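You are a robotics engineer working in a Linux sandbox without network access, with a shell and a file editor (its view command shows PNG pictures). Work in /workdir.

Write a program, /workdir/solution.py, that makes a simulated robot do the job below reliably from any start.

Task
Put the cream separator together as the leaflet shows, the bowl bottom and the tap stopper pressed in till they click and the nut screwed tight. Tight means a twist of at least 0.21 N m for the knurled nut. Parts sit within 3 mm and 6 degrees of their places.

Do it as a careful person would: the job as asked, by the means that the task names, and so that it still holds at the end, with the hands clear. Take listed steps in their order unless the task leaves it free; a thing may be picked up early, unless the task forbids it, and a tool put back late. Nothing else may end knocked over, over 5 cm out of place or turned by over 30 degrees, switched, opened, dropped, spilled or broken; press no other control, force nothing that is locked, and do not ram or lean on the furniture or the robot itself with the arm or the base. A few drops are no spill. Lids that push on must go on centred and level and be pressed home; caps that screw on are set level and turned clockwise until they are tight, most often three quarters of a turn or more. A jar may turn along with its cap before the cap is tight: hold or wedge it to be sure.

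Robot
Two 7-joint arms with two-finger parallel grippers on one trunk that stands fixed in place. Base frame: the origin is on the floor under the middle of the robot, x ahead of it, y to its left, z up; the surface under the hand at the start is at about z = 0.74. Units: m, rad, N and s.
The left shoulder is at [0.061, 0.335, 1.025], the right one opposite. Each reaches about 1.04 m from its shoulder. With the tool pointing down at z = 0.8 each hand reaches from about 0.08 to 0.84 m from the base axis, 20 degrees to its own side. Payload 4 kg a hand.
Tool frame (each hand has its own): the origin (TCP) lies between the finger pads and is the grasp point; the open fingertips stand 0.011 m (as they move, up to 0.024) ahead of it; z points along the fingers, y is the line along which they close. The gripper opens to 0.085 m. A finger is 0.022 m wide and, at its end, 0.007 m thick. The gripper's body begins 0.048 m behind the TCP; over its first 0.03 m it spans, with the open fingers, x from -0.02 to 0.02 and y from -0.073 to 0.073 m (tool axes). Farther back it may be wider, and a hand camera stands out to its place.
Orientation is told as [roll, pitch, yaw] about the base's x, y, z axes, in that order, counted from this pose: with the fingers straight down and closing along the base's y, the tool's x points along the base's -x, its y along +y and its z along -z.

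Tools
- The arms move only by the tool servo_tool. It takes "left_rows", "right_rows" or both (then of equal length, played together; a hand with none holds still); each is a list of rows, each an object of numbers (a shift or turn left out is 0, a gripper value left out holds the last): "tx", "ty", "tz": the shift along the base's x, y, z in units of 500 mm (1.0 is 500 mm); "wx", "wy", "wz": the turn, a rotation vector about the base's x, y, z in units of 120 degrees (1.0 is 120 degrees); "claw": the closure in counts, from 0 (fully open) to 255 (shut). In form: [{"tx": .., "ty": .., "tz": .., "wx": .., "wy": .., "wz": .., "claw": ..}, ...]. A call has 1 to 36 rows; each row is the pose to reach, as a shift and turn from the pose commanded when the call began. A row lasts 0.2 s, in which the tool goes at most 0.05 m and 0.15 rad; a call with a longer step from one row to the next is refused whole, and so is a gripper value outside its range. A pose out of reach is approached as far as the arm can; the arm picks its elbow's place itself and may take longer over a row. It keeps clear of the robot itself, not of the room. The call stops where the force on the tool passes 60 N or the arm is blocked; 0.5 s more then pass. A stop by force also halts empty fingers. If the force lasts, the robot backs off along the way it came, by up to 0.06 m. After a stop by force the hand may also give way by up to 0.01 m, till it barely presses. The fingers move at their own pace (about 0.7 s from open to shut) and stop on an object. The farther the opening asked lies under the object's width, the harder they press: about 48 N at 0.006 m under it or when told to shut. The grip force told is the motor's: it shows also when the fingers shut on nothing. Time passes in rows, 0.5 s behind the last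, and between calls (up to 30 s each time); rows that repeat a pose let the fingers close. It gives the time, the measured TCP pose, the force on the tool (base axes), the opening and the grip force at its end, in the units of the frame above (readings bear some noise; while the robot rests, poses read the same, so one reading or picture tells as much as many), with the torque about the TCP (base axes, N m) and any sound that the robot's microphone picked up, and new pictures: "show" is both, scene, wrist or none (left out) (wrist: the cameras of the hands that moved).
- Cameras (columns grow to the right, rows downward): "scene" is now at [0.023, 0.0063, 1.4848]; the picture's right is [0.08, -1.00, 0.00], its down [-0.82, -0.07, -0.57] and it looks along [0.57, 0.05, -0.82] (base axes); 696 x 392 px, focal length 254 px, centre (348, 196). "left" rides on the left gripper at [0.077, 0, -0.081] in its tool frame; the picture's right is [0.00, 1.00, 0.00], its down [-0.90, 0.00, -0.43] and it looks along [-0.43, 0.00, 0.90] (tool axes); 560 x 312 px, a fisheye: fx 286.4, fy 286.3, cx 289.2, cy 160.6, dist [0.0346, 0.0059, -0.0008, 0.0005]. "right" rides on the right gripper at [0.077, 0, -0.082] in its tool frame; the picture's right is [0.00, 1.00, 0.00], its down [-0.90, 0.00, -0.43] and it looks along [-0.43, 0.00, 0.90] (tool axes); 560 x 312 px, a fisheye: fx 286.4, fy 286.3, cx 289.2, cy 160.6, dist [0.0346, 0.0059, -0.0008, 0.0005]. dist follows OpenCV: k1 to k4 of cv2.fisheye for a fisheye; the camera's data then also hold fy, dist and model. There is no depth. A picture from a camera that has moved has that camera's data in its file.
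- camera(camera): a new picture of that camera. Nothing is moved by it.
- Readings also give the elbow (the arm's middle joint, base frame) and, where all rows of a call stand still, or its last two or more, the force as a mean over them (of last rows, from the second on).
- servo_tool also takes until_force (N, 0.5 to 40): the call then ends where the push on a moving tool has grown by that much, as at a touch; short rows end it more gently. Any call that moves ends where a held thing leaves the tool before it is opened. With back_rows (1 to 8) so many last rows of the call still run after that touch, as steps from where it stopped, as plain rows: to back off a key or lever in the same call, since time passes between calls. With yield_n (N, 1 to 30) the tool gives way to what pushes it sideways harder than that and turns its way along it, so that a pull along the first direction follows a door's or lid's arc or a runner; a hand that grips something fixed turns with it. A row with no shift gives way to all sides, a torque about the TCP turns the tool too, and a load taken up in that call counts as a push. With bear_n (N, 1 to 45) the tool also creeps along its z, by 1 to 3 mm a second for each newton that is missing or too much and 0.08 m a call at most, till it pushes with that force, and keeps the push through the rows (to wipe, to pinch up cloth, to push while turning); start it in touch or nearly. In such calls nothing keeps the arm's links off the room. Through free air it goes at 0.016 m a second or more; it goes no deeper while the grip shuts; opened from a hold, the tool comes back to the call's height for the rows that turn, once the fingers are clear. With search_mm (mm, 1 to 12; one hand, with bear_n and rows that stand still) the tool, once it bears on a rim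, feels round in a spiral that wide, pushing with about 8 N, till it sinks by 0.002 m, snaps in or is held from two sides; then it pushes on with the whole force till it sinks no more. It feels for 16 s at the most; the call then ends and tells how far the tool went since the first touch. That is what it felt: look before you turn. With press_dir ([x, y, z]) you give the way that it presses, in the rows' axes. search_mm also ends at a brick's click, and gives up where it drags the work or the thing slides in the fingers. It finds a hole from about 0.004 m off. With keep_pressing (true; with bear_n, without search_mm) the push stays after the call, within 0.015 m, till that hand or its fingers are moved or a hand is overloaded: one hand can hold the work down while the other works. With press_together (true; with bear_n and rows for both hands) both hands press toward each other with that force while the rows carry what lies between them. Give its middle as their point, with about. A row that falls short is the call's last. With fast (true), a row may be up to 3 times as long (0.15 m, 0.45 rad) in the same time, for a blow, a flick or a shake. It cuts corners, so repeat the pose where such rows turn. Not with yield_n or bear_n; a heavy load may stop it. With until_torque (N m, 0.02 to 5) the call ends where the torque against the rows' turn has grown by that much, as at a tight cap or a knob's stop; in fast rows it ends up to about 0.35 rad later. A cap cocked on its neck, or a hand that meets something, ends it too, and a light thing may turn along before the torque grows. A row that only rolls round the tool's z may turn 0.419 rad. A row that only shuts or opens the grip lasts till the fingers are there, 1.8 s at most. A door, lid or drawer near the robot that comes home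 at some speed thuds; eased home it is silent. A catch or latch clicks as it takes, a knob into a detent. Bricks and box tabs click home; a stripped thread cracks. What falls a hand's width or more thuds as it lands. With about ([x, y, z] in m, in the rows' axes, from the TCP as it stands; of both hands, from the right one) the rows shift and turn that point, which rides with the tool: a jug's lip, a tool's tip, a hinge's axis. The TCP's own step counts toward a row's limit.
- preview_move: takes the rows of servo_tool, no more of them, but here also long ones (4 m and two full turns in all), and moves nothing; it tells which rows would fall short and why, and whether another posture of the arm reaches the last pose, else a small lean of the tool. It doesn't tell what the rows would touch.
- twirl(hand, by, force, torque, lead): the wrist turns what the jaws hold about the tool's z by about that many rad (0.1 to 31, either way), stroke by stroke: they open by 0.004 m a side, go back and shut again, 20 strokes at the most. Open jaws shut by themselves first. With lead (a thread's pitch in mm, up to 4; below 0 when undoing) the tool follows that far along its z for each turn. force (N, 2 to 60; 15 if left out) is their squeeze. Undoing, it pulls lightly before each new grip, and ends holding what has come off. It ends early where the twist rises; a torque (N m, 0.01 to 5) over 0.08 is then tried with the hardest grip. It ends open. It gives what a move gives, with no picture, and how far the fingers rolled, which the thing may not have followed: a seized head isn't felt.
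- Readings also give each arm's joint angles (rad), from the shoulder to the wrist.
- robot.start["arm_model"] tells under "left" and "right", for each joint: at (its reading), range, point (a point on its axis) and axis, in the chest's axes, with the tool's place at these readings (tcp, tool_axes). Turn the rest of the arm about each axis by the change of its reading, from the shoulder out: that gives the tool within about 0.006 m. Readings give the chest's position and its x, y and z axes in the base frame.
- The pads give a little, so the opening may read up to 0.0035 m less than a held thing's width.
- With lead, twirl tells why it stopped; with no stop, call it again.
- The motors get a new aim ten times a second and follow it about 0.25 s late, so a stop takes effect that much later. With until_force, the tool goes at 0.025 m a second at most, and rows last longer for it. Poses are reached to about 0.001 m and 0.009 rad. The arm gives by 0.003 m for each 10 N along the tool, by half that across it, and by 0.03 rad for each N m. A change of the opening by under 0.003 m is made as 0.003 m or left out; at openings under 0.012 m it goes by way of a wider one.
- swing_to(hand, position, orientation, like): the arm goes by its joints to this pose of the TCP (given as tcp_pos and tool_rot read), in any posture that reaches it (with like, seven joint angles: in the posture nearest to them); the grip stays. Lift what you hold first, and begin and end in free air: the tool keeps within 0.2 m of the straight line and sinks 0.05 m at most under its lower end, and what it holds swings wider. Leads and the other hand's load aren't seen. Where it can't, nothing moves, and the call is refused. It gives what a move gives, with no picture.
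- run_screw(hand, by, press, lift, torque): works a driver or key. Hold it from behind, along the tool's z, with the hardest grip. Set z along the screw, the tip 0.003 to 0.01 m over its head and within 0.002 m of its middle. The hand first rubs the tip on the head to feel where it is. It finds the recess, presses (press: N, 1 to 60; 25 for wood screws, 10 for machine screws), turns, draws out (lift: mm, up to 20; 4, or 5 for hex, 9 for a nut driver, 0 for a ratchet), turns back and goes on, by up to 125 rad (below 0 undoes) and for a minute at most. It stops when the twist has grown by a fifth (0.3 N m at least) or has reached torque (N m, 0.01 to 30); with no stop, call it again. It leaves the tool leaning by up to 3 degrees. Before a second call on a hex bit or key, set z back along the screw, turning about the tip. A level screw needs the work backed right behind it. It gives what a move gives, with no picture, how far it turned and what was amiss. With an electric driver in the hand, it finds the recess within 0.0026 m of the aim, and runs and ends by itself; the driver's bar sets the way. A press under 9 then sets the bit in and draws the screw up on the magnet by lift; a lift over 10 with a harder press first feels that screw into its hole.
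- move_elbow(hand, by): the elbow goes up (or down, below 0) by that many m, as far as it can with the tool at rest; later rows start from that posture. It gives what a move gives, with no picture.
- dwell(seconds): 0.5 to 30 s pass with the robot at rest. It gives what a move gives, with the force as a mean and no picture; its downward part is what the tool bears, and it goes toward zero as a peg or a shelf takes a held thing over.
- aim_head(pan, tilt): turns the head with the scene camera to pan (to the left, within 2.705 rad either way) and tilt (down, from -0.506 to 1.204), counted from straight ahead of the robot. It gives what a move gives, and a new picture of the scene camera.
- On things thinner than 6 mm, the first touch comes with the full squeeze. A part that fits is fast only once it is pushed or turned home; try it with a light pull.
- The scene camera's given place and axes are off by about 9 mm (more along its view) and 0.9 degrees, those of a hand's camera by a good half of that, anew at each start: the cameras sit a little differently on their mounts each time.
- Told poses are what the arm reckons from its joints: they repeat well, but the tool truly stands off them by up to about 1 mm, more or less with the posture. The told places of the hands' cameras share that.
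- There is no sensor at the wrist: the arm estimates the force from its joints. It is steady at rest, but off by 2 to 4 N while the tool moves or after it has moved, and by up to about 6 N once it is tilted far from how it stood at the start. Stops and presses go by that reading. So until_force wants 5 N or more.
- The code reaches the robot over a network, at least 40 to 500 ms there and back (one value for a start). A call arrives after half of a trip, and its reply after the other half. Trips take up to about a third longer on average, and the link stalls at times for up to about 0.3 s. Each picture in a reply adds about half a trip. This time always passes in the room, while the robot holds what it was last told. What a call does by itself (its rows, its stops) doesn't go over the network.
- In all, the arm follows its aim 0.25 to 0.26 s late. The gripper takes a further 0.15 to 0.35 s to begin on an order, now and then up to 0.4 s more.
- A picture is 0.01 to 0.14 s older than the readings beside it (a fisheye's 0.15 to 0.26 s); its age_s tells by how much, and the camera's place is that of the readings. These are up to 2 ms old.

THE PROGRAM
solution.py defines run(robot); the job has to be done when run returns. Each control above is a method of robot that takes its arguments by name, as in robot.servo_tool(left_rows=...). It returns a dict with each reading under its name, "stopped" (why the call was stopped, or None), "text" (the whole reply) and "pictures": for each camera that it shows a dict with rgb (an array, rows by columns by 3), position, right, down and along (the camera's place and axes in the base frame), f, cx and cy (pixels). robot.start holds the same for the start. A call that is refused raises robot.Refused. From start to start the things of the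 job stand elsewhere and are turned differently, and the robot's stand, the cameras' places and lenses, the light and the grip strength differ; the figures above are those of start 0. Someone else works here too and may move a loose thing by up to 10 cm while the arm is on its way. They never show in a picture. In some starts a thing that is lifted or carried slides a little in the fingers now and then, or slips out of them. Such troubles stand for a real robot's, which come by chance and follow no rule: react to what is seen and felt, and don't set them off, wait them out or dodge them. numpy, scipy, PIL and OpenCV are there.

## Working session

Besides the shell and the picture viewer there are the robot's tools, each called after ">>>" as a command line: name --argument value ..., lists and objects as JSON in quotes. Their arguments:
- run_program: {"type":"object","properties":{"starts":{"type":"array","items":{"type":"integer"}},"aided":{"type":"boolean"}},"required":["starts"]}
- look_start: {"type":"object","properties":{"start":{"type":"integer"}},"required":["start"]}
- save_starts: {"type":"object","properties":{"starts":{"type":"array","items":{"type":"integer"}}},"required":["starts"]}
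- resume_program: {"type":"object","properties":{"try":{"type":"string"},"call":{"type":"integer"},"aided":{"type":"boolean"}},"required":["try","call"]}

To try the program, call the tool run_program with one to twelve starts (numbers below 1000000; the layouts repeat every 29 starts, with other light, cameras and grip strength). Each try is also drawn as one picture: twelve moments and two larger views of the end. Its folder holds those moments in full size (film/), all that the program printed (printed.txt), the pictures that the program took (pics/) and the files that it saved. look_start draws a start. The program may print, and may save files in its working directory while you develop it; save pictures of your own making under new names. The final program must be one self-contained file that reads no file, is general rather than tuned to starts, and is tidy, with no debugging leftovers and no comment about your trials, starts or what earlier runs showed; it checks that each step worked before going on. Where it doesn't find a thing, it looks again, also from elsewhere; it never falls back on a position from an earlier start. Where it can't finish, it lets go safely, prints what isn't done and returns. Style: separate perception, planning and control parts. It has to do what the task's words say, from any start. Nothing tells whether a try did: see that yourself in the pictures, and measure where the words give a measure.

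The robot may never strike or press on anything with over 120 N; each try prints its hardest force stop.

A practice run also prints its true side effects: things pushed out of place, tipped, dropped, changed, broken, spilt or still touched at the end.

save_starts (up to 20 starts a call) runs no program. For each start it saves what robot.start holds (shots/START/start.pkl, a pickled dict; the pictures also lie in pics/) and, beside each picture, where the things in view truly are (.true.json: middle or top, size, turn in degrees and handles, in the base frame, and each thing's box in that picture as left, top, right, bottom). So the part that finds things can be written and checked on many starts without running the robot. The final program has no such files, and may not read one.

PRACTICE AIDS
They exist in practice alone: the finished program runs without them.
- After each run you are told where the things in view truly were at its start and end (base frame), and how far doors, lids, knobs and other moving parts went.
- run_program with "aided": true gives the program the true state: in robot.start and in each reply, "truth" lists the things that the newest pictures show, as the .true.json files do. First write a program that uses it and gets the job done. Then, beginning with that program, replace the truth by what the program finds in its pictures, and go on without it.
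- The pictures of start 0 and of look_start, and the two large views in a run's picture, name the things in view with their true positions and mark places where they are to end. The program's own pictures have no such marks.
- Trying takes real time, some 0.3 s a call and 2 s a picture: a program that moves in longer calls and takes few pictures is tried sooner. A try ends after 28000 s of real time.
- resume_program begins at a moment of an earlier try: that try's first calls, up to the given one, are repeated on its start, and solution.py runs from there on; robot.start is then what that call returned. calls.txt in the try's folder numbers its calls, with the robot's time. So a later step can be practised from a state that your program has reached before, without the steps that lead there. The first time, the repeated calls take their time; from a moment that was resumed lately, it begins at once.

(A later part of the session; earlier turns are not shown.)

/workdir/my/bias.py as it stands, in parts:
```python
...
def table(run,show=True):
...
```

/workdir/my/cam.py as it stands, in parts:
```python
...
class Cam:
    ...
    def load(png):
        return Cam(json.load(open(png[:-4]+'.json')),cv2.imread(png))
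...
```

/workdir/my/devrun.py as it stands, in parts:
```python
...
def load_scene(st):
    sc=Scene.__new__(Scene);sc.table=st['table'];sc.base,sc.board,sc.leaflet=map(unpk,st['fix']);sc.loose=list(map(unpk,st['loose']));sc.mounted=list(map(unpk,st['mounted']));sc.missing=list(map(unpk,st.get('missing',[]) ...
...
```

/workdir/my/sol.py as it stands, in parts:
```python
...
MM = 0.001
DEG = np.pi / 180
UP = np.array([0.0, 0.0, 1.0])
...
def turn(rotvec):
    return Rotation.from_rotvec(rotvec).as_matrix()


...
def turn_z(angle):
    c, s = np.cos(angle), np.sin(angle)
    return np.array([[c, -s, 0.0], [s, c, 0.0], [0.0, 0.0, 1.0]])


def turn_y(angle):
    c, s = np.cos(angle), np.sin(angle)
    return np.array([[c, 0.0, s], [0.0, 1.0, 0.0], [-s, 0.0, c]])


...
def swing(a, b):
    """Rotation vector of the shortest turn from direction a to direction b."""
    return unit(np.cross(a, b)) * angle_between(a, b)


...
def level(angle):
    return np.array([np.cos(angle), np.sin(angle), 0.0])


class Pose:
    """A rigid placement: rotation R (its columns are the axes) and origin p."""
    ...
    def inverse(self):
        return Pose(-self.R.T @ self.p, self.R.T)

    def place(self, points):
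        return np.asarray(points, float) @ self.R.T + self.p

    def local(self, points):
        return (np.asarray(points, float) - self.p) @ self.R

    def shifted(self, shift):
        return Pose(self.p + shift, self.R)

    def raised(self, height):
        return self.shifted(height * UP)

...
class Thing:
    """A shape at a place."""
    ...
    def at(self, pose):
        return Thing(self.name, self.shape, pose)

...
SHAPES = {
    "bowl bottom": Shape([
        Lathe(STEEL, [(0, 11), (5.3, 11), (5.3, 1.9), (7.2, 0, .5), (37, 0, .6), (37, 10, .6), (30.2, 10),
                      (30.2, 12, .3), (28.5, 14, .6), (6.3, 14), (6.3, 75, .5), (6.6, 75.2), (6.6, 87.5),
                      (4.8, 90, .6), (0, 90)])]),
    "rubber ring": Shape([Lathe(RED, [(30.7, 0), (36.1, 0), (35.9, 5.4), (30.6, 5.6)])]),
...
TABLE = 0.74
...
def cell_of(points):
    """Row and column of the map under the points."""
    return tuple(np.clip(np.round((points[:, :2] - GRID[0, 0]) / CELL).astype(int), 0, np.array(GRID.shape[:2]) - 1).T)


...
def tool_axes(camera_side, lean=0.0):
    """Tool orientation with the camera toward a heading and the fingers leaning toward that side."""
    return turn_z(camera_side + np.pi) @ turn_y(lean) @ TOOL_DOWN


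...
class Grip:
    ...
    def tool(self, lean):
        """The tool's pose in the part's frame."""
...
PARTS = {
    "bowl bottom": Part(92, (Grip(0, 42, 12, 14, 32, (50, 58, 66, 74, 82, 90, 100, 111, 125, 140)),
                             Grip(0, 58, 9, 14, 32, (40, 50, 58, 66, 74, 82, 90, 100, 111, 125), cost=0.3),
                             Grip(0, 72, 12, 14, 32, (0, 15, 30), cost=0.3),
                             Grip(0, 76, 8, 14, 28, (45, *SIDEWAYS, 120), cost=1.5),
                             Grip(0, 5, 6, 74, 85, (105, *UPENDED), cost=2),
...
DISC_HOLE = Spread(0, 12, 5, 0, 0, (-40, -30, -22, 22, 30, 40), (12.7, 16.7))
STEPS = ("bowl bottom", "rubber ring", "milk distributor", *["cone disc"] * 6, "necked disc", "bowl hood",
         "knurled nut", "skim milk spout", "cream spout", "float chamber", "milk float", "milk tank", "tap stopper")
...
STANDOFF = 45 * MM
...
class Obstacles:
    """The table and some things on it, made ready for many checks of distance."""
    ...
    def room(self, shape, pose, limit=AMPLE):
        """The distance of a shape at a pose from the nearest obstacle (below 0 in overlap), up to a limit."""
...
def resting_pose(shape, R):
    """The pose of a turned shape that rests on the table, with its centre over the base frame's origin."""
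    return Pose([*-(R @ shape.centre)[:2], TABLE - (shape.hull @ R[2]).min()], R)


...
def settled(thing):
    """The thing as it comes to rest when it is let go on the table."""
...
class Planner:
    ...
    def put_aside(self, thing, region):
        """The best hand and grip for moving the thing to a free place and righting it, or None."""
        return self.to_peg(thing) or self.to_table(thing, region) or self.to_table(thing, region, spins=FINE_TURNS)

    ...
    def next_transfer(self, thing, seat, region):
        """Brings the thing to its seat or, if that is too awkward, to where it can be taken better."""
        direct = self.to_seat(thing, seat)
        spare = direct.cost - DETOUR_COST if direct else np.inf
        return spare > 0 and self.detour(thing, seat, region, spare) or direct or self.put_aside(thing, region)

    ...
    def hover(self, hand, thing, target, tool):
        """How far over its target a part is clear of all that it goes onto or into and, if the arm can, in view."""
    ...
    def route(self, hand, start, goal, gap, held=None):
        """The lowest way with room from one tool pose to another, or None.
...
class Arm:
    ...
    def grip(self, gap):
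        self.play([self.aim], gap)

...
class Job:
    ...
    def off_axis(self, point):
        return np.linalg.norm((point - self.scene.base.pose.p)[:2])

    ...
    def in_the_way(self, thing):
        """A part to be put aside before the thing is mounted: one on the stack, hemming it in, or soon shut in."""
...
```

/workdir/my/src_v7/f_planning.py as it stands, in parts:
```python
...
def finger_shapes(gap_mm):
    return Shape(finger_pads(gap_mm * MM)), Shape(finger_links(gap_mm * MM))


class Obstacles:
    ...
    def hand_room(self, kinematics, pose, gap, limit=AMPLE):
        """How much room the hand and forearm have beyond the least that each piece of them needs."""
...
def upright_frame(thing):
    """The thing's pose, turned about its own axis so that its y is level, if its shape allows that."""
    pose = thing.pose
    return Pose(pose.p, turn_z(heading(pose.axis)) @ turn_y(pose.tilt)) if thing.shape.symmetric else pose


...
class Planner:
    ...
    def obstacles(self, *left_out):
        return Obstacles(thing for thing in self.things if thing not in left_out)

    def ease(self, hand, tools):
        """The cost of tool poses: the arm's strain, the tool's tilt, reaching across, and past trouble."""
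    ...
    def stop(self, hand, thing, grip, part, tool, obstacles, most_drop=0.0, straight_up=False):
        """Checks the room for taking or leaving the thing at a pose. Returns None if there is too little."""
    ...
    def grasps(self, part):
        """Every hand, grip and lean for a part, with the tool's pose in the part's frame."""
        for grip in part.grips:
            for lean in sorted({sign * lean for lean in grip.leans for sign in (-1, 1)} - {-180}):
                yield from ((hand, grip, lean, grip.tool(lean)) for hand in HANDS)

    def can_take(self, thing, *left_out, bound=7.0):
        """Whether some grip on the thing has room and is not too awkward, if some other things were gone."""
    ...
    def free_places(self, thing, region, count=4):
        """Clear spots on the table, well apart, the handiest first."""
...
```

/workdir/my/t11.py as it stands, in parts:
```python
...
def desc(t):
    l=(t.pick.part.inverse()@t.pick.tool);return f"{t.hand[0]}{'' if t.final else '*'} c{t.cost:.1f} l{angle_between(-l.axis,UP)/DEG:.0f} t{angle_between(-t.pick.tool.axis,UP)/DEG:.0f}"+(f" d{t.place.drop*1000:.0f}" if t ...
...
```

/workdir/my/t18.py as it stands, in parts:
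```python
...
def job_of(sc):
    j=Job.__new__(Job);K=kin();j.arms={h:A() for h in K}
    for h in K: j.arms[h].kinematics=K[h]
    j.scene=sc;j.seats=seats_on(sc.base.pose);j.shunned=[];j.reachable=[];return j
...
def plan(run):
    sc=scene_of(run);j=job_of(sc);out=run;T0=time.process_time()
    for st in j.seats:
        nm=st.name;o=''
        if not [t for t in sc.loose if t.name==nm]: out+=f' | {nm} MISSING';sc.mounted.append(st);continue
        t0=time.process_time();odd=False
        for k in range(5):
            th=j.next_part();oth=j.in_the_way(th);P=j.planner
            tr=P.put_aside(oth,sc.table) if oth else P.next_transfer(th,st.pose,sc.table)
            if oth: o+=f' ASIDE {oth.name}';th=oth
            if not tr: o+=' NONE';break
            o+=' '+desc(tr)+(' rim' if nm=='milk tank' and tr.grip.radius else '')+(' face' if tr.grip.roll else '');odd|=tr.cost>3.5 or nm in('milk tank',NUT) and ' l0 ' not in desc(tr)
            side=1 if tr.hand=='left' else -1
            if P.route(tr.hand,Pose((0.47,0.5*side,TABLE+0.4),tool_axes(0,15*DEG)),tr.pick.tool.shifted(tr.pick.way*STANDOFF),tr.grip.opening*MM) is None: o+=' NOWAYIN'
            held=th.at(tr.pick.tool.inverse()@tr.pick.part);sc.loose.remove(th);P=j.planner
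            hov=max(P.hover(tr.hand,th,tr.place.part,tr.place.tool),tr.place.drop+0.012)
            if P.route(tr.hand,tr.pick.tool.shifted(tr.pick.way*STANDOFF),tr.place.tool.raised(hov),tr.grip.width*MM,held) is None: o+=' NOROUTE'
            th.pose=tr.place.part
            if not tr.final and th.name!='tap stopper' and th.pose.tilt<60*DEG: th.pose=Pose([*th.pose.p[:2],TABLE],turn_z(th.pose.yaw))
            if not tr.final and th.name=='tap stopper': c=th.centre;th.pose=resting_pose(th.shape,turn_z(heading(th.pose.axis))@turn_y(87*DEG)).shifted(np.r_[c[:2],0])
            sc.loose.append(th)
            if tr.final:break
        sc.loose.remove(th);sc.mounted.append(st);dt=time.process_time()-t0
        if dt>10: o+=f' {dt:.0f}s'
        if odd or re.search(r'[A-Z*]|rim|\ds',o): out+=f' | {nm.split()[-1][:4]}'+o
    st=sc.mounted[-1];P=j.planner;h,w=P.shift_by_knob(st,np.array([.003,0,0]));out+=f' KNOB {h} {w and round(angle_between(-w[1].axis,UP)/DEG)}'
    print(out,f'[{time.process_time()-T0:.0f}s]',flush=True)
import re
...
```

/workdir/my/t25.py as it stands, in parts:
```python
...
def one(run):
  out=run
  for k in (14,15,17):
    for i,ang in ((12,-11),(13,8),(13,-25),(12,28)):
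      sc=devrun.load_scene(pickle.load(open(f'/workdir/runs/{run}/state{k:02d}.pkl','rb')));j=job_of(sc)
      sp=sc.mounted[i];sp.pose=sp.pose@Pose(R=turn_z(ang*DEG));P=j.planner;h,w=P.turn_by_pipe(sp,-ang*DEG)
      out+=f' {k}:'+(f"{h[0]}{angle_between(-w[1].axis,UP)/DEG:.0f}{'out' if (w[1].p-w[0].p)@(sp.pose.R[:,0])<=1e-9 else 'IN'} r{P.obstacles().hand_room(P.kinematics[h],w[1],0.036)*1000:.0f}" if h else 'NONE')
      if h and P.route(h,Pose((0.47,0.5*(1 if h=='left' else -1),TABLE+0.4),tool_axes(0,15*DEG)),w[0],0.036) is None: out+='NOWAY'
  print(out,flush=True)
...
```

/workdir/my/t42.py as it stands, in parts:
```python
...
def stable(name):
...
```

```bash
cd /workdir/my; cat t42.py; cat t11.py | head -40; python3 -c "
import pickle,numpy as np
S=pickle.load(open('stable.pkl','rb'))
for k,v in S.items(): print(k,[(round(p,2),np.round(u,2).tolist(),round(h*1000)) for p,u,h in v])
"; python3 lg.py 042_start3023 350 400 | cut -c1-220 | head -70
```

```text
# parts dropped near the base in stable attitudes: make the cases
from t18 import *
from scipy.optimize import minimize
def stable(name):
    S=SHAPES[name];P=np.vstack([s.surface(1.5*MM)[0] for s in S.solids]);com=P.mean(0)
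    if S.symmetric: com[:2]=0
    H=S.dense-com
    rng=np.random.default_rng(0);res={}
    for _ in range(300):
        u=unit(rng.normal(size=3));step=0.05
        f=lambda u:-(H@u).min()
        h=f(u)
        for it in range(200):
            c=unit(u+step*rng.normal(size=(8,3)));v=-(H@c.T).min(0);k=v.argmin()
            if v[k]<h:h,u=v[k],c[k]
            else: step*=0.9
            if step<0.002:break
        t=round(angle_between(u,UP)/DEG/6)*6;key=(t,0 if S.symmetric or t in(0,180) else round(heading(u)/DEG/45))
        res.setdefault(key,[0,u,h])[0]+=1
    return [(n/300,u,h) for k,(n,u,h) in sorted(res.items()) if n>=9]
if __name__=='__main__':
    ST={n:stable(n) for n in PARTS}
    for n,L in ST.items(): print(n,[f'{p:.2f} t{angle_between(u,UP)/DEG:.0f}'+('' if SHAPES[n].symmetric else f'/{heading(u)/DEG:.0f}')+f' h{h*1000:.0f}' for p,u,h in L])
    pickle.dump(ST,open('/workdir/my/stable.pkl','wb'))
# offline: initial scene + planning of the whole job on saved surveys
from dv import *
from t9 import kin
def desc(t):
    l=(t.pick.part.inverse()@t.pick.tool);return f"{t.hand[0]}{'' if t.final else '*'} c{t.cost:.1f} l{angle_between(-l.axis,UP)/DEG:.0f} t{angle_between(-t.pick.tool.axis,UP)/DEG:.0f}"+(f" d{t.place.drop*1000:.0f}" if t.place.drop else '')
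def make(run):
    V,m,K=saved(run);S=[v for v in V if v.name=='survey'];t0=time.process_time();sc=Scene(K[0],S);tr=truth(V)
    out=f'{run} {time.process_time()-t0:.0f}s n{len(sc.loose)}'
    for t in sc.loose:
        T=[np.linalg.norm(np.array(x['centre'])-t.centre)*1000 for x in tr if x['name']==t.name]
        out+=f" |{t.name.split()[-1][:4]} {t.score:.2f} e{min(T or [-1]):.0f}"+(f' t{t.pose.tilt/DEG:.0f}' if t.pose.tilt>0.01 else '')
    print(out,flush=True)
    import devrun
    pickle.dump(dict(table=sc.table,fix=[devrun.pk(t) for t in(sc.base,sc.board,sc.leaflet)],loose=[devrun.pk(t) for t in sc.loose],mounted=[]),open(f'/workdir/my/scenes/{run}_sc.pkl','wb'))
def getscene(run):
    import devrun
    return devrun.load_scene(pickle.load(open(f'/workdir/my/scenes/{run}_sc.pkl','rb')))
def seat(sc,nm):
    part=PARTS[nm];b=sc.base.pose
    return Pose(b.p+UP*(part.seat*MM+DISC_PITCH*sum(t.name==nm for t in sc.mounted)),turn_z(b.yaw+part.spout*DEG))
def plan(run):
    sc=getscene(run);K=kin();out=run
    for nm in STEPS:
        c=[t for t in sc.loose if t.name==nm];out+=f' | {nm.split()[-1][:4]}'
        if not c: out+=' MISSING';continue
        st=seat(sc,nm);th=min(c,key=lambda t:np.linalg.norm(t.centre-st.p));t0=time.process_time()
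        for k in range(3):
            P=Planner(K,sc.things,[]);tr=P.next_transfer(th,st,sc.table)
            if not tr: out+=' NONE';break
            out+=' '+desc(tr)
            side=1 if tr.hand=='left' else -1
            if P.route(tr.hand,Pose((0.47,0.5*side,TABLE+0.4),tool_axes(0,15*DEG)),tr.pick.tool.shifted(tr.pick.way*STANDOFF),tr.grip.opening*MM) is None: out+=' NOWAYIN'
            held=th.at(tr.pick.tool.inverse()@tr.pick.part);sc.loose.remove(th);P=Planner(K,sc.things,[])
            hov=max(P.hover(th.shape,tr.place.part),tr.place.drop+0.012)
            if P.route(tr.hand,tr.pick.tool.shifted(tr.pick.way*STANDOFF),tr.place.tool.raised(hov),tr.grip.width*MM,held) is None: out+=' NOROUTE'
            th.pose=tr.place.part;sc.loose.append(th)
            if tr.final:break
        sc.loose.remove(th);sc.mounted.append(th.at(st));dt=time.process_time()-t0
        if nm in CLICKING:
            h,tool=Planner(K,sc.things,[]).press(st.place(th.shape.high[2]*UP));out+=f" press {h and h[0]}{tool and round(angle_between(-tool.axis,UP)/DEG)}"
bowl bottom [(0.3, [0.0, 0.0, 1.0], 16), (0.7, [-0.89, -0.28, -0.36], 32)]
rubber ring [(0.43, [0.0, 0.0, 1.0], 3), (0.56, [0.0, -0.0, -1.0], 3)]
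milk distributor [(0.24, [0.0, 0.0, 1.0], 17), (0.75, [-0.7, 0.63, -0.34], 20)]
cone disc [(0.46, [0.0, 0.0, 1.0], 8), (0.54, [0.0, -0.0, -1.0], 9)]
necked disc [(0.32, [0.0, 0.0, 1.0], 12), (0.56, [-0.55, 0.7, -0.45], 20), (0.12, [0.0, -0.0, -1.0], 17)]
bowl hood [(0.15, [0.0, 0.0, 1.0], 29), (0.22, [0.12, -0.99, 0.0], 36), (0.57, [-0.57, 0.67, -0.47], 33), (0.06, [0.0, -0.0, -1.0], 33)]
knurled nut [(0.27, [0.0, 0.0, 1.0], 7), (0.37, [0.93, 0.36, 0.03], 16), (0.36, [0.0, -0.0, -1.0], 6)]
skim milk spout [(0.32, [0.0, 0.0, 1.0], 38), (0.08, [-0.4, -0.92, 0.0], 57), (0.04, [-0.35, -0.94, 0.0], 57), (0.05, [0.96, 0.28, 0.0], 63), (0.05, [-0.16, 0.99, 0.0], 58), (0.11, [-0.4, 0.92, 0.0], 57), (0.32, [-0.0, 0.0, -1.0], 29)]
cream spout [(0.41, [0.0, 0.0, 1.0], 17), (0.08, [-0.44, -0.9, 0.01], 56), (0.1, [-0.44, 0.9, 0.01], 56), (0.39, [-0.0, 0.0, -1.0], 19)]
float chamber [(0.41, [0.0, 0.0, 1.0], 17), (0.25, [0.95, 0.32, 0.02], 58), (0.34, [0.0, -0.0, -1.0], 23)]
milk float [(0.41, [0.0, 0.0, 1.0], 8), (0.17, [0.48, 0.88, 0.03], 25), (0.37, [-0.35, 0.38, -0.86], 17), (0.05, [0.0, -0.0, -1.0], 16)]
milk tank [(0.75, [0.0, 0.0, 1.0], 41), (0.25, [0.0, -0.0, -1.0], 52)]
tap stopper [(0.97, [0.65, -0.76, 0.08], 11), (0.03, [0.0, 0.0, -1.0], 40)]
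  rest bowl hood True s0.57 p[716.2 -247.3 747.2] d[-0.3 -0.6 -1.7] t12.8
  rest tap stopper True s0.82 p[677.4 -413.  756.1] d[-0.4 -1.3 -2.6] t86.1
  plan bowl hood right finalTrue c0.2 lean20 tilt7/20 drop0 h55 0s
352 t629 r18 p[727.1 -248.6 865.2] F[0.3 0.2 1.2] g56.4
  rest bowl hood True s0.61 p[716.2 -247.5 747. ] d[0. -0.2 -0.1] t12.7
  rest tap stopper True s0.83 p[677.5 -413.3 755.5] d[0.1 -0.4 -0.6] t86.0
355 t633 r4 {until_force: 10.0} p[726.9 -249.1 819.5] F[0.8 1.3 1.5] g56.4
356 t635 r1 p[727.2 -248.8 820. ] F[0.8 1.3 1.4] g38.4
357 t637 r3 {until_force: 18.0} p[727.5 -248.5 865.1] F[-0.4 1.8 -1.6] g38.4
  held bowl hood s0.61 d[-0. -0. -0.1] r[0. 0. 0.]
360 t642 r20 p[647.3 -124.2 1015.1] F[0.8 -0.1 0.5] g32.0 STOP r13 the held thing left the tool; the commanded pose is now th heard: thud
## Step 11: the bowl hood slipped out of the fingers.
362 t645 r3 p[589. -156.7 1092.7] F[0.5 0. 0.5] g85.2
365 t649 r5 p[484.3 -123.3 1052. ] F[0.2 0.1 0.6] g85.2
368 t654 r13 p[647.8 -286.3 1051.9] F[-0.4 -1.7 -1. ] g85.2
  rest knurled nut True s0.79 p[759.8 -97.1 740. ] d[-0.7 -0.2 -0. ] t0.0
  search bowl hood OpenGround 1s s0.26 c[641.1 -143.8 783.4] t2
  search bowl hood OpenGround 15s s0.61 c[641.1 -146.3 772.4] t121
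371 t675 r17 p[652. -152.9 932. ] F[-0.7 0.2 -1.1] g85.2
374 t680 r13 p[634.3 -157.8 931.5] F[-0.2 -0.2 -0.1] g85.2
  found bowl hood True s0.61 c[641.6 -146.4 771.3] t120
377 t687 r19 p[553.8 -31.5 991.4] F[0.6 0.7 -0.1] g85.2
381 t694 r17 p[575.4  -4.9 1002.6] F[-0.1 -0.5 0.2] g85.2
##  necked disc: seen at [-0.2 0.9 0.3] tilt 0.8 yaw 0.0 score 0.71
## ASIDE None 6s
384 t704 r9 p[652.7 -153.4 930.5] F[-0.9 1.7 0.6] g85.2
387 t709 r13 p[635. -158.2 931. ] F[0.3 0.2 -0.5] g85.2
  rest bowl hood True s0.61 p[658.7 -126.1 787.2] d[0.2 -0.1 0.3] t120.5
  noplan bowl hood 11s
  noplan bowl hood 14s
## Step 11: no grip on the bowl hood has room.
## ASIDE None 6s
390 t734 r13 p[652.7 -153.5 931.4] F[-0.3 -0.2 -0.2] g85.2
393 t739 r13 p[647.8 -135.6 930.3] F[-0.1 -0.1 0.1] g85.2
  rest bowl hood True s0.58 p[658.4 -126.  786.5] d[-0.3 0.1 -0.7] t120.5
  noplan bowl hood 13s
  noplan bowl hood 16s
## Step 11: no grip on the bowl hood has room.
## ASIDE None 6s
396 t767 r13 p[652.3 -152.8 930. ] F[-0.6 1.4 -0.3] g85.2
399 t772 r13 p[594.5 -226.9 901.7] F[-0.5 -0.4 -0.7] g85.2
  rest bowl hood True s0.58 p[658.6 -126.  786.5] d[0.2 -0. -0. ] t120.3
  noplan bowl hood 13s
  noplan bowl hood 17s
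## Step 11: no grip on the bowl hood has room.
## ASIDE None 7s
```

```bash
cd /workdir/my; cat > t43.py <<'EOF'
# stress test: the part that is due lies in a stable attitude somewhere near the base
from t18 import *
import glob
ST=pickle.load(open('/workdir/my/stable.pkl','rb'))
RUNS=sorted(os.path.basename(d) for d in glob.glob('/workdir/runs/04[2]_*')+glob.glob('/workdir/runs/03[89]_*') if os.path.exists(d+'/state17.pkl'))
def case(seed):
    rng=np.random.default_rng(seed);names=list(PARTS);nm=names[seed%13];k=rng.choice([i for i,s in enumerate(STEPS) if s==nm])
    run=RUNS[rng.integers(len(RUNS))];sc=devrun.load_scene(pickle.load(open(f'/workdir/runs/{run}/state{k:02d}.pkl','rb')));sc.missing=[]
    c=[t for t in sc.loose if t.name==nm]
    if c: sc.loose.remove(min(c,key=lambda t:np.linalg.norm(t.centre-sc.base.pose.p)))
    L=ST[nm];p=np.array([l[0] for l in L]);u=L[rng.choice(len(L),p=p/p.sum())][1];S=SHAPES[nm]
    if nm=='rubber ring': u=UP
    O=Obstacles([t for t in sc.things]);O2=Obstacles([t for t in sc.things if t is not sc.board])
    for _ in range(200):
        R=turn_z(rng.uniform(0,6.28))@turn(swing(u,UP)) if u[2]>-0.999 else turn_z(rng.uniform(0,6.28))@turn_y(np.pi)
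        xy=sc.base.pose.p+rng.uniform(0.07,0.25)*level(rng.uniform(0,6.28));xy[2]=0
        pose=resting_pose(S,R).shifted(xy).raised(0.6*MM)
        loc=sc.board.pose.local(xy)
        if abs(loc[0])<0.16 and abs(loc[1])<0.12: pose=pose.raised(0.01)
        if O.room(S,pose)<0 or not sc.table[cell_of(xy)]: continue
        if rng.random()<0.6:
            d=level(rng.uniform(0,6.28))*2*MM
            for _ in range(40):
                if O.room(S,pose.shifted(d))<0 or not sc.table[cell_of(pose.p+10*d)]: break
                pose=pose.shifted(d)
        break
    else: return None
    th=Thing(nm,S,pose.raised(-0.6*MM),0.7);sc.loose=[t for t in sc.loose if t.name!=nm or np.linalg.norm(t.centre-sc.base.pose.p)>0]+[th]
    return run,k,sc,th
def solve(seed):
    c=case(seed)
    if not c: return
    run,k,sc,th=c;j=job_of(sc);st=j.seat;T0=time.process_time()
    out=f'{seed} {th.name} t{th.pose.tilt/DEG:.0f} r{j.off_axis(th.centre)*1000:.0f}:';target=th;ok=False
    for _ in range(6):
        th=target;oth=j.in_the_way(th);P=j.planner
        tr=P.put_aside(oth,sc.table) if oth else P.next_transfer(th,st.pose,sc.table)
        if oth: out+=f' ASIDE {oth.name}';th=oth
        if not tr:
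            sh=hasattr(P,'shove') and P.shove(th,sc.table)
            if sh and sh[0]:
                d=(sh[1][-2].p-sh[1][1].p)*(1,1,0);d=d*(1-0.006/np.linalg.norm(d));out+=f' shove{np.linalg.norm(d)*1000:.0f}';th.pose=th.pose.shifted(d);continue
            out+=' NONE';break
        out+=' '+desc(tr)
        side=1 if tr.hand=='left' else -1
        bad=False
        if P.route(tr.hand,Pose((0.47,0.5*side,TABLE+0.4),tool_axes(0,15*DEG)),tr.pick.tool.shifted(tr.pick.way*STANDOFF),tr.grip.opening*MM) is None: out+=' NOWAYIN';bad=True
        held=th.at(tr.pick.tool.inverse()@tr.pick.part);sc.loose.remove(th);P=j.planner
        hov=max(P.hover(tr.hand,th,tr.place.part,tr.place.tool),tr.place.drop+0.012)
        if P.route(tr.hand,tr.pick.tool.shifted(tr.pick.way*STANDOFF),tr.place.tool.raised(hov),tr.grip.width*MM,held) is None: out+=' NOROUTE'
        sc.loose.append(th)
        if bad: j.shunned.append((tr.hand,tr.pick.tool.shifted(tr.pick.way*STANDOFF)));continue
        if tr.final: ok=True;break
        th.pose=tr.place.part if tr.grip is DISC_HOLE else settled(th.at(tr.place.part)).pose
    print('ok  ' if ok else 'FAIL',out,f'[{time.process_time()-T0:.0f}s]',flush=True)
if __name__=='__main__':
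    import multiprocessing as mp
    cv2.setNumThreads(1)
    seeds=range(int(sys.argv[1]),int(sys.argv[2])) if sys.argv[1]!='-' else list(map(int,sys.argv[2:]))
    with mp.Pool(2) as p:p.map(solve,seeds,1)
EOF
export OMP_NUM_THREADS=1 OPENBLAS_NUM_THREADS=1; grep -n "def cell_of" -A4 sol.py; timeout 560 python3 t43.py 0 78 > t43.log 2>&1; sort -k3,4 t43.log | cut -c1-200
```

```text
774:def cell_of(points):
775-    """Row and column of the map under the points."""
776-    return tuple(np.clip(np.round((points[:, :2] - GRID[0, 0]) / CELL).astype(int), 0, np.array(GRID.shape[:2]) - 1).T)
777-
778-


                                        ~~~~~~~^^^^
                                   ~~~~~~^^^^^^^
                         ~~~~~^^^^^^^^^^^^^^^
                    ~~~~^^^^^^^^^^^^^^^
           ~~~~~~~~~~~~~~~~~~~~~~~~~~~~~~~~~~~~~~~~~~~~~~~~~~~~~~~^^
    c=case(seed)
    raise self._value
    return list(map(*args))
"""
"""
multiprocessing.pool.RemoteTraceback: 
    result = (True, func(*args, **kwds))
    return tuple(np.clip(np.round((points[:, :2] - GRID[0, 0]) / CELL).astype(int), 0, np.array(GRID.shape[:2]) - 1).T)
    with mp.Pool(2) as p:p.map(solve,seeds,1)
The above exception was the direct cause of the following exception:
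    return self._map_async(func, iterable, mapstar, chunksize).get()
  File "/workdir/my/t43.py", line 20, in case
  File "/workdir/my/t43.py", line 31, in solve
  File "/workdir/my/t43.py", line 60, in <module>
  File "/workdir/my/sol.py", line 776, in cell_of
IndexError: too many indices for array: array is 1-dimensional, but 2 were indexed
IndexError: too many indices for array: array is 1-dimensional, but 2 were indexed
    if O.room(S,pose)<0 or not sc.table[cell_of(xy)]: continue
Traceback (most recent call last):
Traceback (most recent call last):
```

```bash
cd /workdir/my; sed -i 's/sc.table\[cell_of(xy)\]/sc.table[cell_of(xy[None])][0]/; s/sc.table\[cell_of(pose.p+10\*d)\]/sc.table[cell_of((pose.p+10*d)[None])][0]/' t43.py
export OMP_NUM_THREADS=1 OPENBLAS_NUM_THREADS=1; timeout 570 python3 t43.py 0 78 > t43.log 2>&1; sort -k3,4 t43.log | cut -c1-200
```

```text
ok   0 bowl bottom t0 r215: r c0.4 l15 t15 [2s]
ok   13 bowl bottom t111 r180: l* c8.1 l120 t16 l c0.3 l0 t0 [3s]
ok   26 bowl bottom t0 r244: r c0.4 l15 t15 [2s]
ok   39 bowl bottom t111 r125: r c4.0 l90 t26 [3s]
ok   52 bowl bottom t111 r242: r c3.1 l74 t40 [2s]
ok   65 bowl bottom t111 r181: l* c6.7 l90 t26 l c0.3 l0 t0 [6s]
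ok   18 bowl hood t118 r233: r* c3.2 l75 t43 r c0.1 l0 t0 [2s]
ok   31 bowl hood t0 r124: l c0.1 l0 t0 [1s]
ok   44 bowl hood t90 r261: l* c7.2 l130 t40 d2 l c0.1 l0 t0 [2s]
ok   5 bowl hood t118 r148: l* c6.1 l105 t31 l c0.1 l0 t0 [2s]
ok   57 bowl hood t118 r135: l* c4.7 l75 t45 l c0.2 l0 t0 [3s]
ok   70 bowl hood t118 r107: r* c10.8 l130 t17 r* c3.9 l90 t31 r c0.6 l10 t10 [11s]
ok   16 cone disc t0 r146: r* c0.0 l22 t22 d4 r c0.3 l0 t0 d3 [12s]
ok   29 cone disc t180 r117: l* c15.1 l180 t0 l* c9.6 l140 t40 l c2.7 l24 t61 d5 [13s]
ok   3 cone disc t0 r156: r* c0.0 l22 t22 d4 r c0.2 l0 t0 d3 [8s]
ok   42 cone disc t0 r180: r* c0.0 l22 t22 d4 r c0.7 l0 t0 d13 [14s]
ok   55 cone disc t180 r111: l* c9.7 l140 t40 d30 l* c0.0 l22 t22 d4 r c0.6 l0 t0 d3 [14s]
ok   68 cone disc t180 r183: r* c12.1 l120 t60 d39 l* c0.0 l22 t22 d4 r c0.4 l0 t0 d5 [11s]
ok   21 cream spout t180 r192: l* c7.9 l130 t50 l c0.4 l0 t0 [3s]
ok   34 cream spout t180 r187: r* c7.3 l130 t50 l c0.4 l12 t12 [4s]
ok   47 cream spout t180 r232: l* c8.6 l130 t50 l c0.2 l0 t0 [4s]
ok   60 cream spout t0 r180: r c0.5 l24 t24 [1s]
ok   73 cream spout t0 r203: l c0.3 l0 t0 [1s]
ok   8 cream spout t180 r217: l* c8.2 l130 t50 l c0.2 l0 t0 [3s]
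ok   22 float chamber t0 r188: l c0.2 l0 t0 [0s]
ok   35 float chamber t89 r201: l c2.3 l48 t43 [1s]
ok   48 float chamber t89 r176: r c1.8 l36 t53 [1s]
ok   61 float chamber t180 r198: l* c7.1 l120 t60 d3 l c0.1 l0 t0 [1s]
ok   74 float chamber t89 r143: l c1.5 l36 t53 [4s]
ok   9 float chamber t0 r211: l c0.2 l0 t0 [1s]
ok   19 knurled nut t180 r163: l* c10.2 l132 t48 d2 l* c2.7 l90 t5 l c1.6 l0 t0 [12s]
ok   32 knurled nut t88 r128: r* c2.8 l75 t20 d3 l c8.3 l3 t3 [20s]
ok   45 knurled nut t88 r216: l* c3.0 l90 t2 l c1.7 l0 t0 [3s]
ok   58 knurled nut t180 r163: r* c10.9 l132 t48 d2 r* c1.6 l60 t25 d2 r c1.7 l0 t0 [18s]
ok   6 knurled nut t88 r137: r* c4.4 l90 t2 r c1.6 l0 t0 [3s]
ok   71 knurled nut t88 r167: l* c2.4 l75 t13 l c1.7 l0 t0 [4s]
ok   15 milk distributor t110 r246: r* c3.2 l90 t20 r c0.4 l0 t0 [5s]
ok   2 milk distributor t110 r98: l* c6.0 l105 t5 l c0.4 l0 t0 [8s]
ok   28 milk distributor t110 r277: r* c6.7 l105 t29 r c0.9 l10 t10 [3s]
ok   41 milk distributor t110 r206: r* c3.7 l90 t20 l c0.4 l0 t0 [4s]
ok   54 milk distributor t110 r238: l* c4.0 l75 t35 l c0.4 l0 t0 [5s]
ok   67 milk distributor t0 r130: r c0.4 l0 t0 [2s]
ok   10 milk float t0 r151: r c0.4 l0 t0 [1s]
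ok   23 milk float t149 r106: l* c17.2 l160 t51 l* c6.7 l105 t45 l c0.5 l0 t0 [9s]
ok   36 milk float t0 r148: r c0.4 l10 t10 [1s]
ok   49 milk float t149 r202: r* c6.3 l105 t45 r c0.3 l0 t0 [2s]
ok   62 milk float t149 r122: r* c6.0 l105 t44 l c0.5 l0 t0 [2s]
ok   75 milk float t0 r193: l c0.7 l20 t20 [1s]
ok   11 milk tank t0 r178: l c0.4 l12 t12 [2s]
ok   24 milk tank t0 r153: r c0.3 l6 t6 [1s]
ok   37 milk tank t0 r168: l* c3.9 l36 t36 NOROUTE l c0.2 l6 t6 [24s]
ok   50 milk tank t180 r245: l* c7.7 l120 t60 l c0.1 l0 t0 [1s]
ok   63 milk tank t180 r229: l* c7.8 l120 t60 l c0.1 l0 t0 [1s]
ok   76 milk tank t180 r178: l* c7.9 l120 t60 l c0.1 l0 t0 [2s]
ok   17 necked disc t0 r163: l c0.5 l10 t10 [2s]
ok   30 necked disc t117 r177: r* c14.5 l180 t63 r* c4.0 l75 t44 r c0.3 l0 t0 [10s]
ok   4 necked disc t117 r214: l* c4.8 l90 t31 l c0.2 l0 t0 [2s]
ok   43 necked disc t0 r217: l c0.5 l10 t10 [5s]
ok   56 necked disc t0 r175: r c0.4 l20 t20 [1s]
ok   69 necked disc t117 r202: l* c3.8 l75 t42 r c0.2 l0 t0 [2s]
ok   1 rubber ring t0 r211: l c3.4 l42 t42 d4 [5s]
ok   14 rubber ring t0 r220: r* c5.2 l55 t55 l c3.1 l42 t42 d4 [22s]
ok   27 rubber ring t0 r191: r* c1.8 l24 t24 r c3.1 l42 t42 d4 [10s]
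ok   40 rubber ring t0 r127: l c3.0 l42 t42 d4 [5s]
ok   53 rubber ring t0 r217: ASIDE cone disc r* c0.4 l0 t0 d4 r c3.1 l42 t42 d4 [11s]
ok   66 rubber ring t0 r182: r c3.1 l42 t42 d4 [5s]
ok   20 skim milk spout t90 r146: l c6.6 l36 t73 [8s]
ok   33 skim milk spout t90 r226: l* c7.8 l120 t31 r c1.2 l24 t24 [5s]
ok   46 skim milk spout t0 r213: l c0.9 l12 t12 [5s]
ok   59 skim milk spout t180 r186: l* c8.2 l120 t60 r c2.3 l36 t36 [6s]
ok   7 skim milk spout t180 r170: r* c7.5 l120 t60 r c2.7 l36 t36 [7s]
ok   72 skim milk spout t0 r243: r c1.0 l24 t24 [1s]
FAIL 38 tap stopper t86 r239: NONE [6s]
FAIL 64 tap stopper t86 r212: NONE [24s]
ok   12 tap stopper t86 r191: l* c1.0 l90 t16 l c3.2 l66 t26 [5s]
ok   25 tap stopper t86 r216: r c2.8 l66 t24 [3s]
ok   51 tap stopper t86 r234: r c2.9 l66 t24 [0s]
ok   77 tap stopper t86 r110: l c5.5 l66 t24 [6s]
```

```bash
cd /workdir/my; cat > t44.py <<'EOF'
# top view of a stress case
from t43 import *
def top(sc,th,title='',way=None):
    im=np.full((500,500,3),255,np.uint8);c=th.centre
    def px(P): return np.c_[250-(P[:,1]-c[1])*1200,250-(P[:,0]-c[0])*1200].astype(int)
    for t in sorted(sc.things,key=lambda t:t is not sc.board):
        P=t.pose.place(t.shape.hull);P=P[np.argsort(P[:,2])]
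        for p,z in zip(px(P),P[:,2]):
            v=int(np.clip((z-TABLE)/0.15,0,1)*255);cv2.circle(im,tuple(map(int,p)),1,(0,0,255) if t is th else (v,200-v//2,0),-1)
    for w in way or []:
        for p in px(w.place(finger_shapes(0)[0].hull)): cv2.circle(im,tuple(map(int,p)),1,(0,0,0),-1)
    cv2.putText(im,title,(5,20),0,0.6,(0,0,0),1);return im
def real():
    sc=devrun.load_scene(pickle.load(open('/workdir/runs/042_start3023/state99.pkl','rb')));return sc,[t for t in sc.loose if t.name=='bowl hood'][0]
if __name__=='__main__':
    ims=[]
    for s in sys.argv[1:]:
        sc,th=real() if s=='real' else case(int(s))[2:];ims.append(top(sc,th,f'{s} {th.name} {np.round(th.centre,2)}'))
    while len(ims)%3: ims.append(ims[0]*0)
    cv2.imwrite('a.png',np.vstack([np.hstack(ims[k:k+3]) for k in range(0,len(ims),3)]))
EOF
python3 t44.py real 38 64
export OMP_NUM_THREADS=1 OPENBLAS_NUM_THREADS=1; (python3 t43.py 78 390 > t43b.log 2>&1 &)
```

```text
(no output)
```

View /workdir/my/a.png

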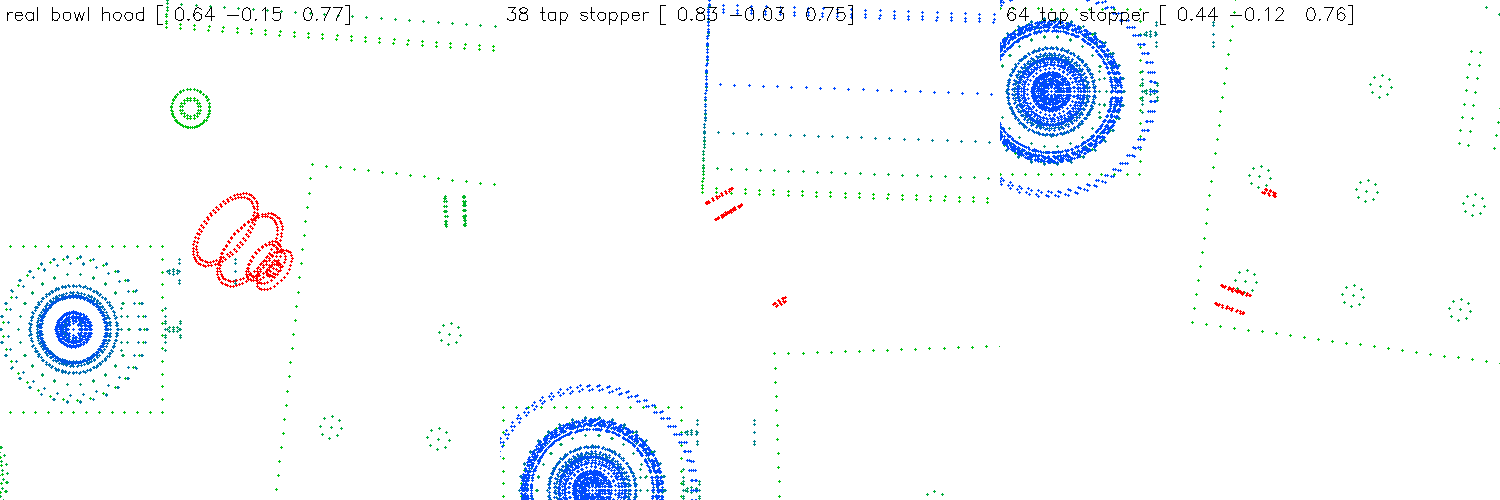

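```bash
cd /workdir/my; cat > t45.py <<'EOF'
from t44 import *
for s in sys.argv[1:]:
    sc,th=real() if s=='real' else case(int(s))[2:];j=job_of(sc);P=j.planner
    start,obst=upright_frame(th),P.obstacles(th);print(s,'can_take',P.can_take(th,bound=20),'places',P.free_places(th,sc.table))
    for hand,grip,lean,held in P.grasps(PARTS[th.name]):
        tools=[start@spin@held for spin in TURNS];e=P.ease(hand,tools)
        ok=[(round(float(e[k]),1),round(min(obst.hand_room(P.kinematics[hand],tools[k],g*MM) for g in(grip.width,grip.opening))/MM,1),bool(P.stop(hand,th,grip,start,tools[k],obst))) for k in np.argsort(e) if e[k]<20]
        ok=sorted(ok,key=lambda o:-o[1])[:2]
        if ok and ok[0][1]>-3: print('  ',hand,grip.height,grip.depth,lean,ok)
EOF
export OMP_NUM_THREADS=1 OPENBLAS_NUM_THREADS=1; python3 t45.py real 38 64
```

```text
real can_take False places [array([ 0.416, -0.074]), array([ 0.455, -0.533]), array([0.545, 0.253]), array([ 0.593, -0.539])]
   left 58 6 -105 [(1.7, np.float64(2.2), False), (2.3, np.float64(-4.1), False)]
   right 58 6 -105 [(0.9, np.float64(2.2), False), (0.1, np.float64(0.7), False)]
   left 58 6 -90 [(2.1, np.float64(0.3), False), (2.8, np.float64(-6.1), False)]
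   right 58 6 -90 [(0.6, np.float64(-1.6), False), (0.7, np.float64(-4.4), False)]
   left 58 6 -75 [(3.3, np.float64(-0.9), False), (3.6, np.float64(-7.5), False)]
   right 58 6 -75 [(5.1, np.float64(-0.9), False), (2.2, np.float64(-1.5), False)]
   left 58 6 90 [(1.9, np.float64(0.3), False), (2.2, np.float64(-7.8), False)]
   right 58 6 90 [(3.1, np.float64(0.3), False), (0.4, np.float64(-1.6), False)]
   left 58 6 105 [(1.6, np.float64(2.2), False), (3.5, np.float64(-3.1), False)]
   right 58 6 105 [(0.4, np.float64(0.7), False), (1.8, np.float64(-3.1), False)]
   left 14 10 -160 [(3.1, np.float64(0.3), False), (3.5, np.float64(-2.5), False)]
   left 14 10 -60 [(3.6, np.float64(3.5), False), (5.5, np.float64(-7.3), False)]
   right 14 10 -60 [(5.1, np.float64(5.1), False), (1.7, np.float64(-3.6), False)]
   left 14 10 160 [(3.9, np.float64(-2.5), False), (5.0, np.float64(-8.3), False)]
38 can_take True places [array([0.638, 0.37 ]), array([0.518, 0.316]), array([0.536, 0.436]), array([0.602, 0.538])]
   right 96 3 -120 [(2.4, np.float64(-2.5), False), (1.5, np.float64(-3.2), False)]
   right 96 3 120 [(0.3, np.float64(-2.5), False), (0.8, np.float64(-3.2), False)]
   right 25 3 -110 [(2.7, np.float64(-0.2), False), (1.3, np.float64(-4.6), False)]
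   right 25 3 110 [(0.2, np.float64(-0.2), False), (0.4, np.float64(-4.6), False)]
   left 25 3 130 [(2.4, np.float64(-2.8), False), (1.2, np.float64(-7.2), False)]
   right 25 3 130 [(2.2, np.float64(-2.8), False), (1.0, np.float64(-7.2), False)]
   right 60 3 -110 [(3.1, np.float64(2.5), True), (2.5, np.float64(-1.9), False)]
   right 60 3 110 [(0.3, np.float64(2.5), True), (1.1, np.float64(-1.9), False)]
   right 60 3 130 [(2.2, np.float64(-0.0), False), (0.9, np.float64(-4.4), False)]
64 can_take False places [array([0.479, 0.28 ]), array([0.623, 0.301]), array([ 0.461, -0.464]), array([0.533, 0.388])]
   left 96 8 -105 [(0.6, np.float64(-1.4), False), (0.9, np.float64(-3.8), False)]
   right 96 8 -105 [(0.1, np.float64(-1.4), False), (0.3, np.float64(-3.8), False)]
   left 96 8 -90 [(0.5, np.float64(0.2), False), (0.8, np.float64(-1.5), False)]
   right 96 8 -90 [(0.1, np.float64(0.2), False), (0.4, np.float64(-1.5), False)]
   left 96 8 -76 [(0.5, np.float64(0.1), False), (0.8, np.float64(-2.3), False)]
   right 96 8 -76 [(0.2, np.float64(0.1), False), (0.4, np.float64(-2.3), False)]
   left 96 8 -66 [(0.9, np.float64(-0.4), False), (1.2, np.float64(-3.8), False)]
   right 96 8 -66 [(0.7, np.float64(-0.4), False), (0.6, np.float64(-3.8), False)]
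   left 96 8 -58 [(3.1, np.float64(-0.6), False), (4.8, np.float64(-3.4), False)]
   right 96 8 -58 [(3.0, np.float64(-0.6), False), (4.3, np.float64(-3.4), False)]
   left 96 8 58 [(2.9, np.float64(-0.6), False), (5.0, np.float64(-3.4), False)]
   right 96 8 58 [(2.3, np.float64(-0.6), False), (4.5, np.float64(-3.4), False)]
   left 96 8 66 [(1.1, np.float64(-0.4), False), (1.3, np.float64(-3.8), False)]
   right 96 8 66 [(0.5, np.float64(-0.4), False), (0.5, np.float64(-3.8), False)]
   left 96 8 76 [(0.9, np.float64(0.1), False), (1.1, np.float64(-2.3), False)]
   right 96 8 76 [(0.3, np.float64(0.1), False), (0.5, np.float64(-2.3), False)]
   left 96 8 90 [(1.4, np.float64(0.2), False), (1.2, np.float64(-1.5), False)]
   right 96 8 90 [(0.4, np.float64(0.2), False), (0.6, np.float64(-1.8), False)]
   left 96 8 105 [(2.0, np.float64(-1.4), False), (1.5, np.float64(-3.8), False)]
   right 96 8 105 [(1.0, np.float64(-1.4), False), (1.9, np.float64(-5.0), False)]
   right 96 3 -120 [(0.5, np.float64(-1.6), False), (0.3, np.float64(-1.7), False)]
   left 96 3 -105 [(0.9, np.float64(0.4), False), (0.6, np.float64(-1.3), False)]
   right 96 3 -105 [(0.3, np.float64(0.4), False), (0.1, np.float64(-1.3), False)]
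   left 96 3 -90 [(0.5, np.float64(0.3), False), (0.8, np.float64(0.3), False)]
   right 96 3 -90 [(0.1, np.float64(0.3), False), (0.3, np.float64(0.3), False)]
   left 96 3 -76 [(0.5, np.float64(0.6), False), (0.8, np.float64(0.4), False)]
   right 96 3 -76 [(0.2, np.float64(0.6), False), (4.4, np.float64(0.4), False)]
   left 96 3 -66 [(1.2, np.float64(0.7), False), (0.9, np.float64(0.6), False)]
   right 96 3 -66 [(4.2, np.float64(0.7), False), (0.7, np.float64(0.6), False)]
   left 96 3 -58 [(3.2, np.float64(0.7), False), (3.3, np.float64(-0.5), False)]
   right 96 3 -58 [(3.0, np.float64(0.7), False), (1.9, np.float64(-0.5), False)]
   left 96 3 58 [(3.0, np.float64(0.7), False), (3.3, np.float64(-0.5), False)]
   right 96 3 58 [(2.4, np.float64(0.7), False), (1.7, np.float64(-0.5), False)]
   left 96 3 66 [(1.4, np.float64(0.7), False), (1.1, np.float64(0.6), False)]
   right 96 3 66 [(2.8, np.float64(0.7), False), (0.5, np.float64(0.6), False)]
   left 96 3 76 [(0.9, np.float64(0.6), False), (1.2, np.float64(0.4), False)]
   right 96 3 76 [(0.3, np.float64(0.6), False), (4.4, np.float64(0.4), False)]
   left 96 3 90 [(1.2, np.float64(0.3), False), (1.4, np.float64(0.3), False)]
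   right 96 3 90 [(0.4, np.float64(0.3), False), (0.6, np.float64(-1.7), False)]
   left 96 3 105 [(1.6, np.float64(0.4), False), (2.0, np.float64(-1.3), False)]
   right 96 3 105 [(1.0, np.float64(-1.3), False), (2.0, np.float64(-5.0), False)]
   right 96 3 120 [(1.7, np.float64(-1.7), False), (2.7, np.float64(-5.1), False)]
   right 25 3 -110 [(0.2, np.float64(-0.2), False), (0.4, np.float64(-4.6), False)]
   left 25 3 -90 [(0.7, np.float64(3.2), False), (1.0, np.float64(-1.2), False)]
   right 25 3 -90 [(0.0, np.float64(3.2), False), (0.3, np.float64(-1.2), False)]
   left 25 3 -70 [(0.8, np.float64(1.2), False), (1.1, np.float64(-3.1), False)]
   right 25 3 -70 [(0.3, np.float64(1.2), False), (0.5, np.float64(-3.1), False)]
   left 25 3 70 [(1.2, np.float64(1.2), False), (1.4, np.float64(-3.1), False)]
   right 25 3 70 [(0.3, np.float64(1.2), False), (0.5, np.float64(-3.1), False)]
   left 25 3 90 [(1.9, np.float64(3.2), False), (1.6, np.float64(-1.2), False)]
   right 25 3 90 [(0.5, np.float64(3.2), False), (2.3, np.float64(-4.9), False)]
   right 25 3 110 [(1.3, np.float64(-0.2), False), (0.9, np.float64(-4.6), False)]
   right 60 3 -130 [(0.5, np.float64(-1.3), False), (1.4, np.float64(-3.2), False)]
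   left 60 3 -110 [(1.1, np.float64(-2.6), False), (1.0, np.float64(-8.7), False)]
   right 60 3 -110 [(0.2, np.float64(-2.6), False), (0.4, np.float64(-2.7), False)]
   left 60 3 -90 [(0.6, np.float64(-2.5), False), (0.9, np.float64(-2.7), False)]
   right 60 3 -90 [(0.0, np.float64(-2.5), False), (0.3, np.float64(-2.7), False)]
   left 60 3 90 [(1.7, np.float64(-2.5), False), (1.4, np.float64(-2.7), False)]
   right 60 3 90 [(0.5, np.float64(-2.5), False), (1.4, np.float64(-3.0), False)]
   left 60 3 110 [(2.5, np.float64(-2.6), False), (6.0, np.float64(-49.1), False)]
   right 60 3 110 [(1.3, np.float64(-2.6), False), (2.5, np.float64(-4.8), False)]
   right 60 3 130 [(2.0, np.float64(-1.3), False), (1.3, np.float64(-4.4), False)]
```

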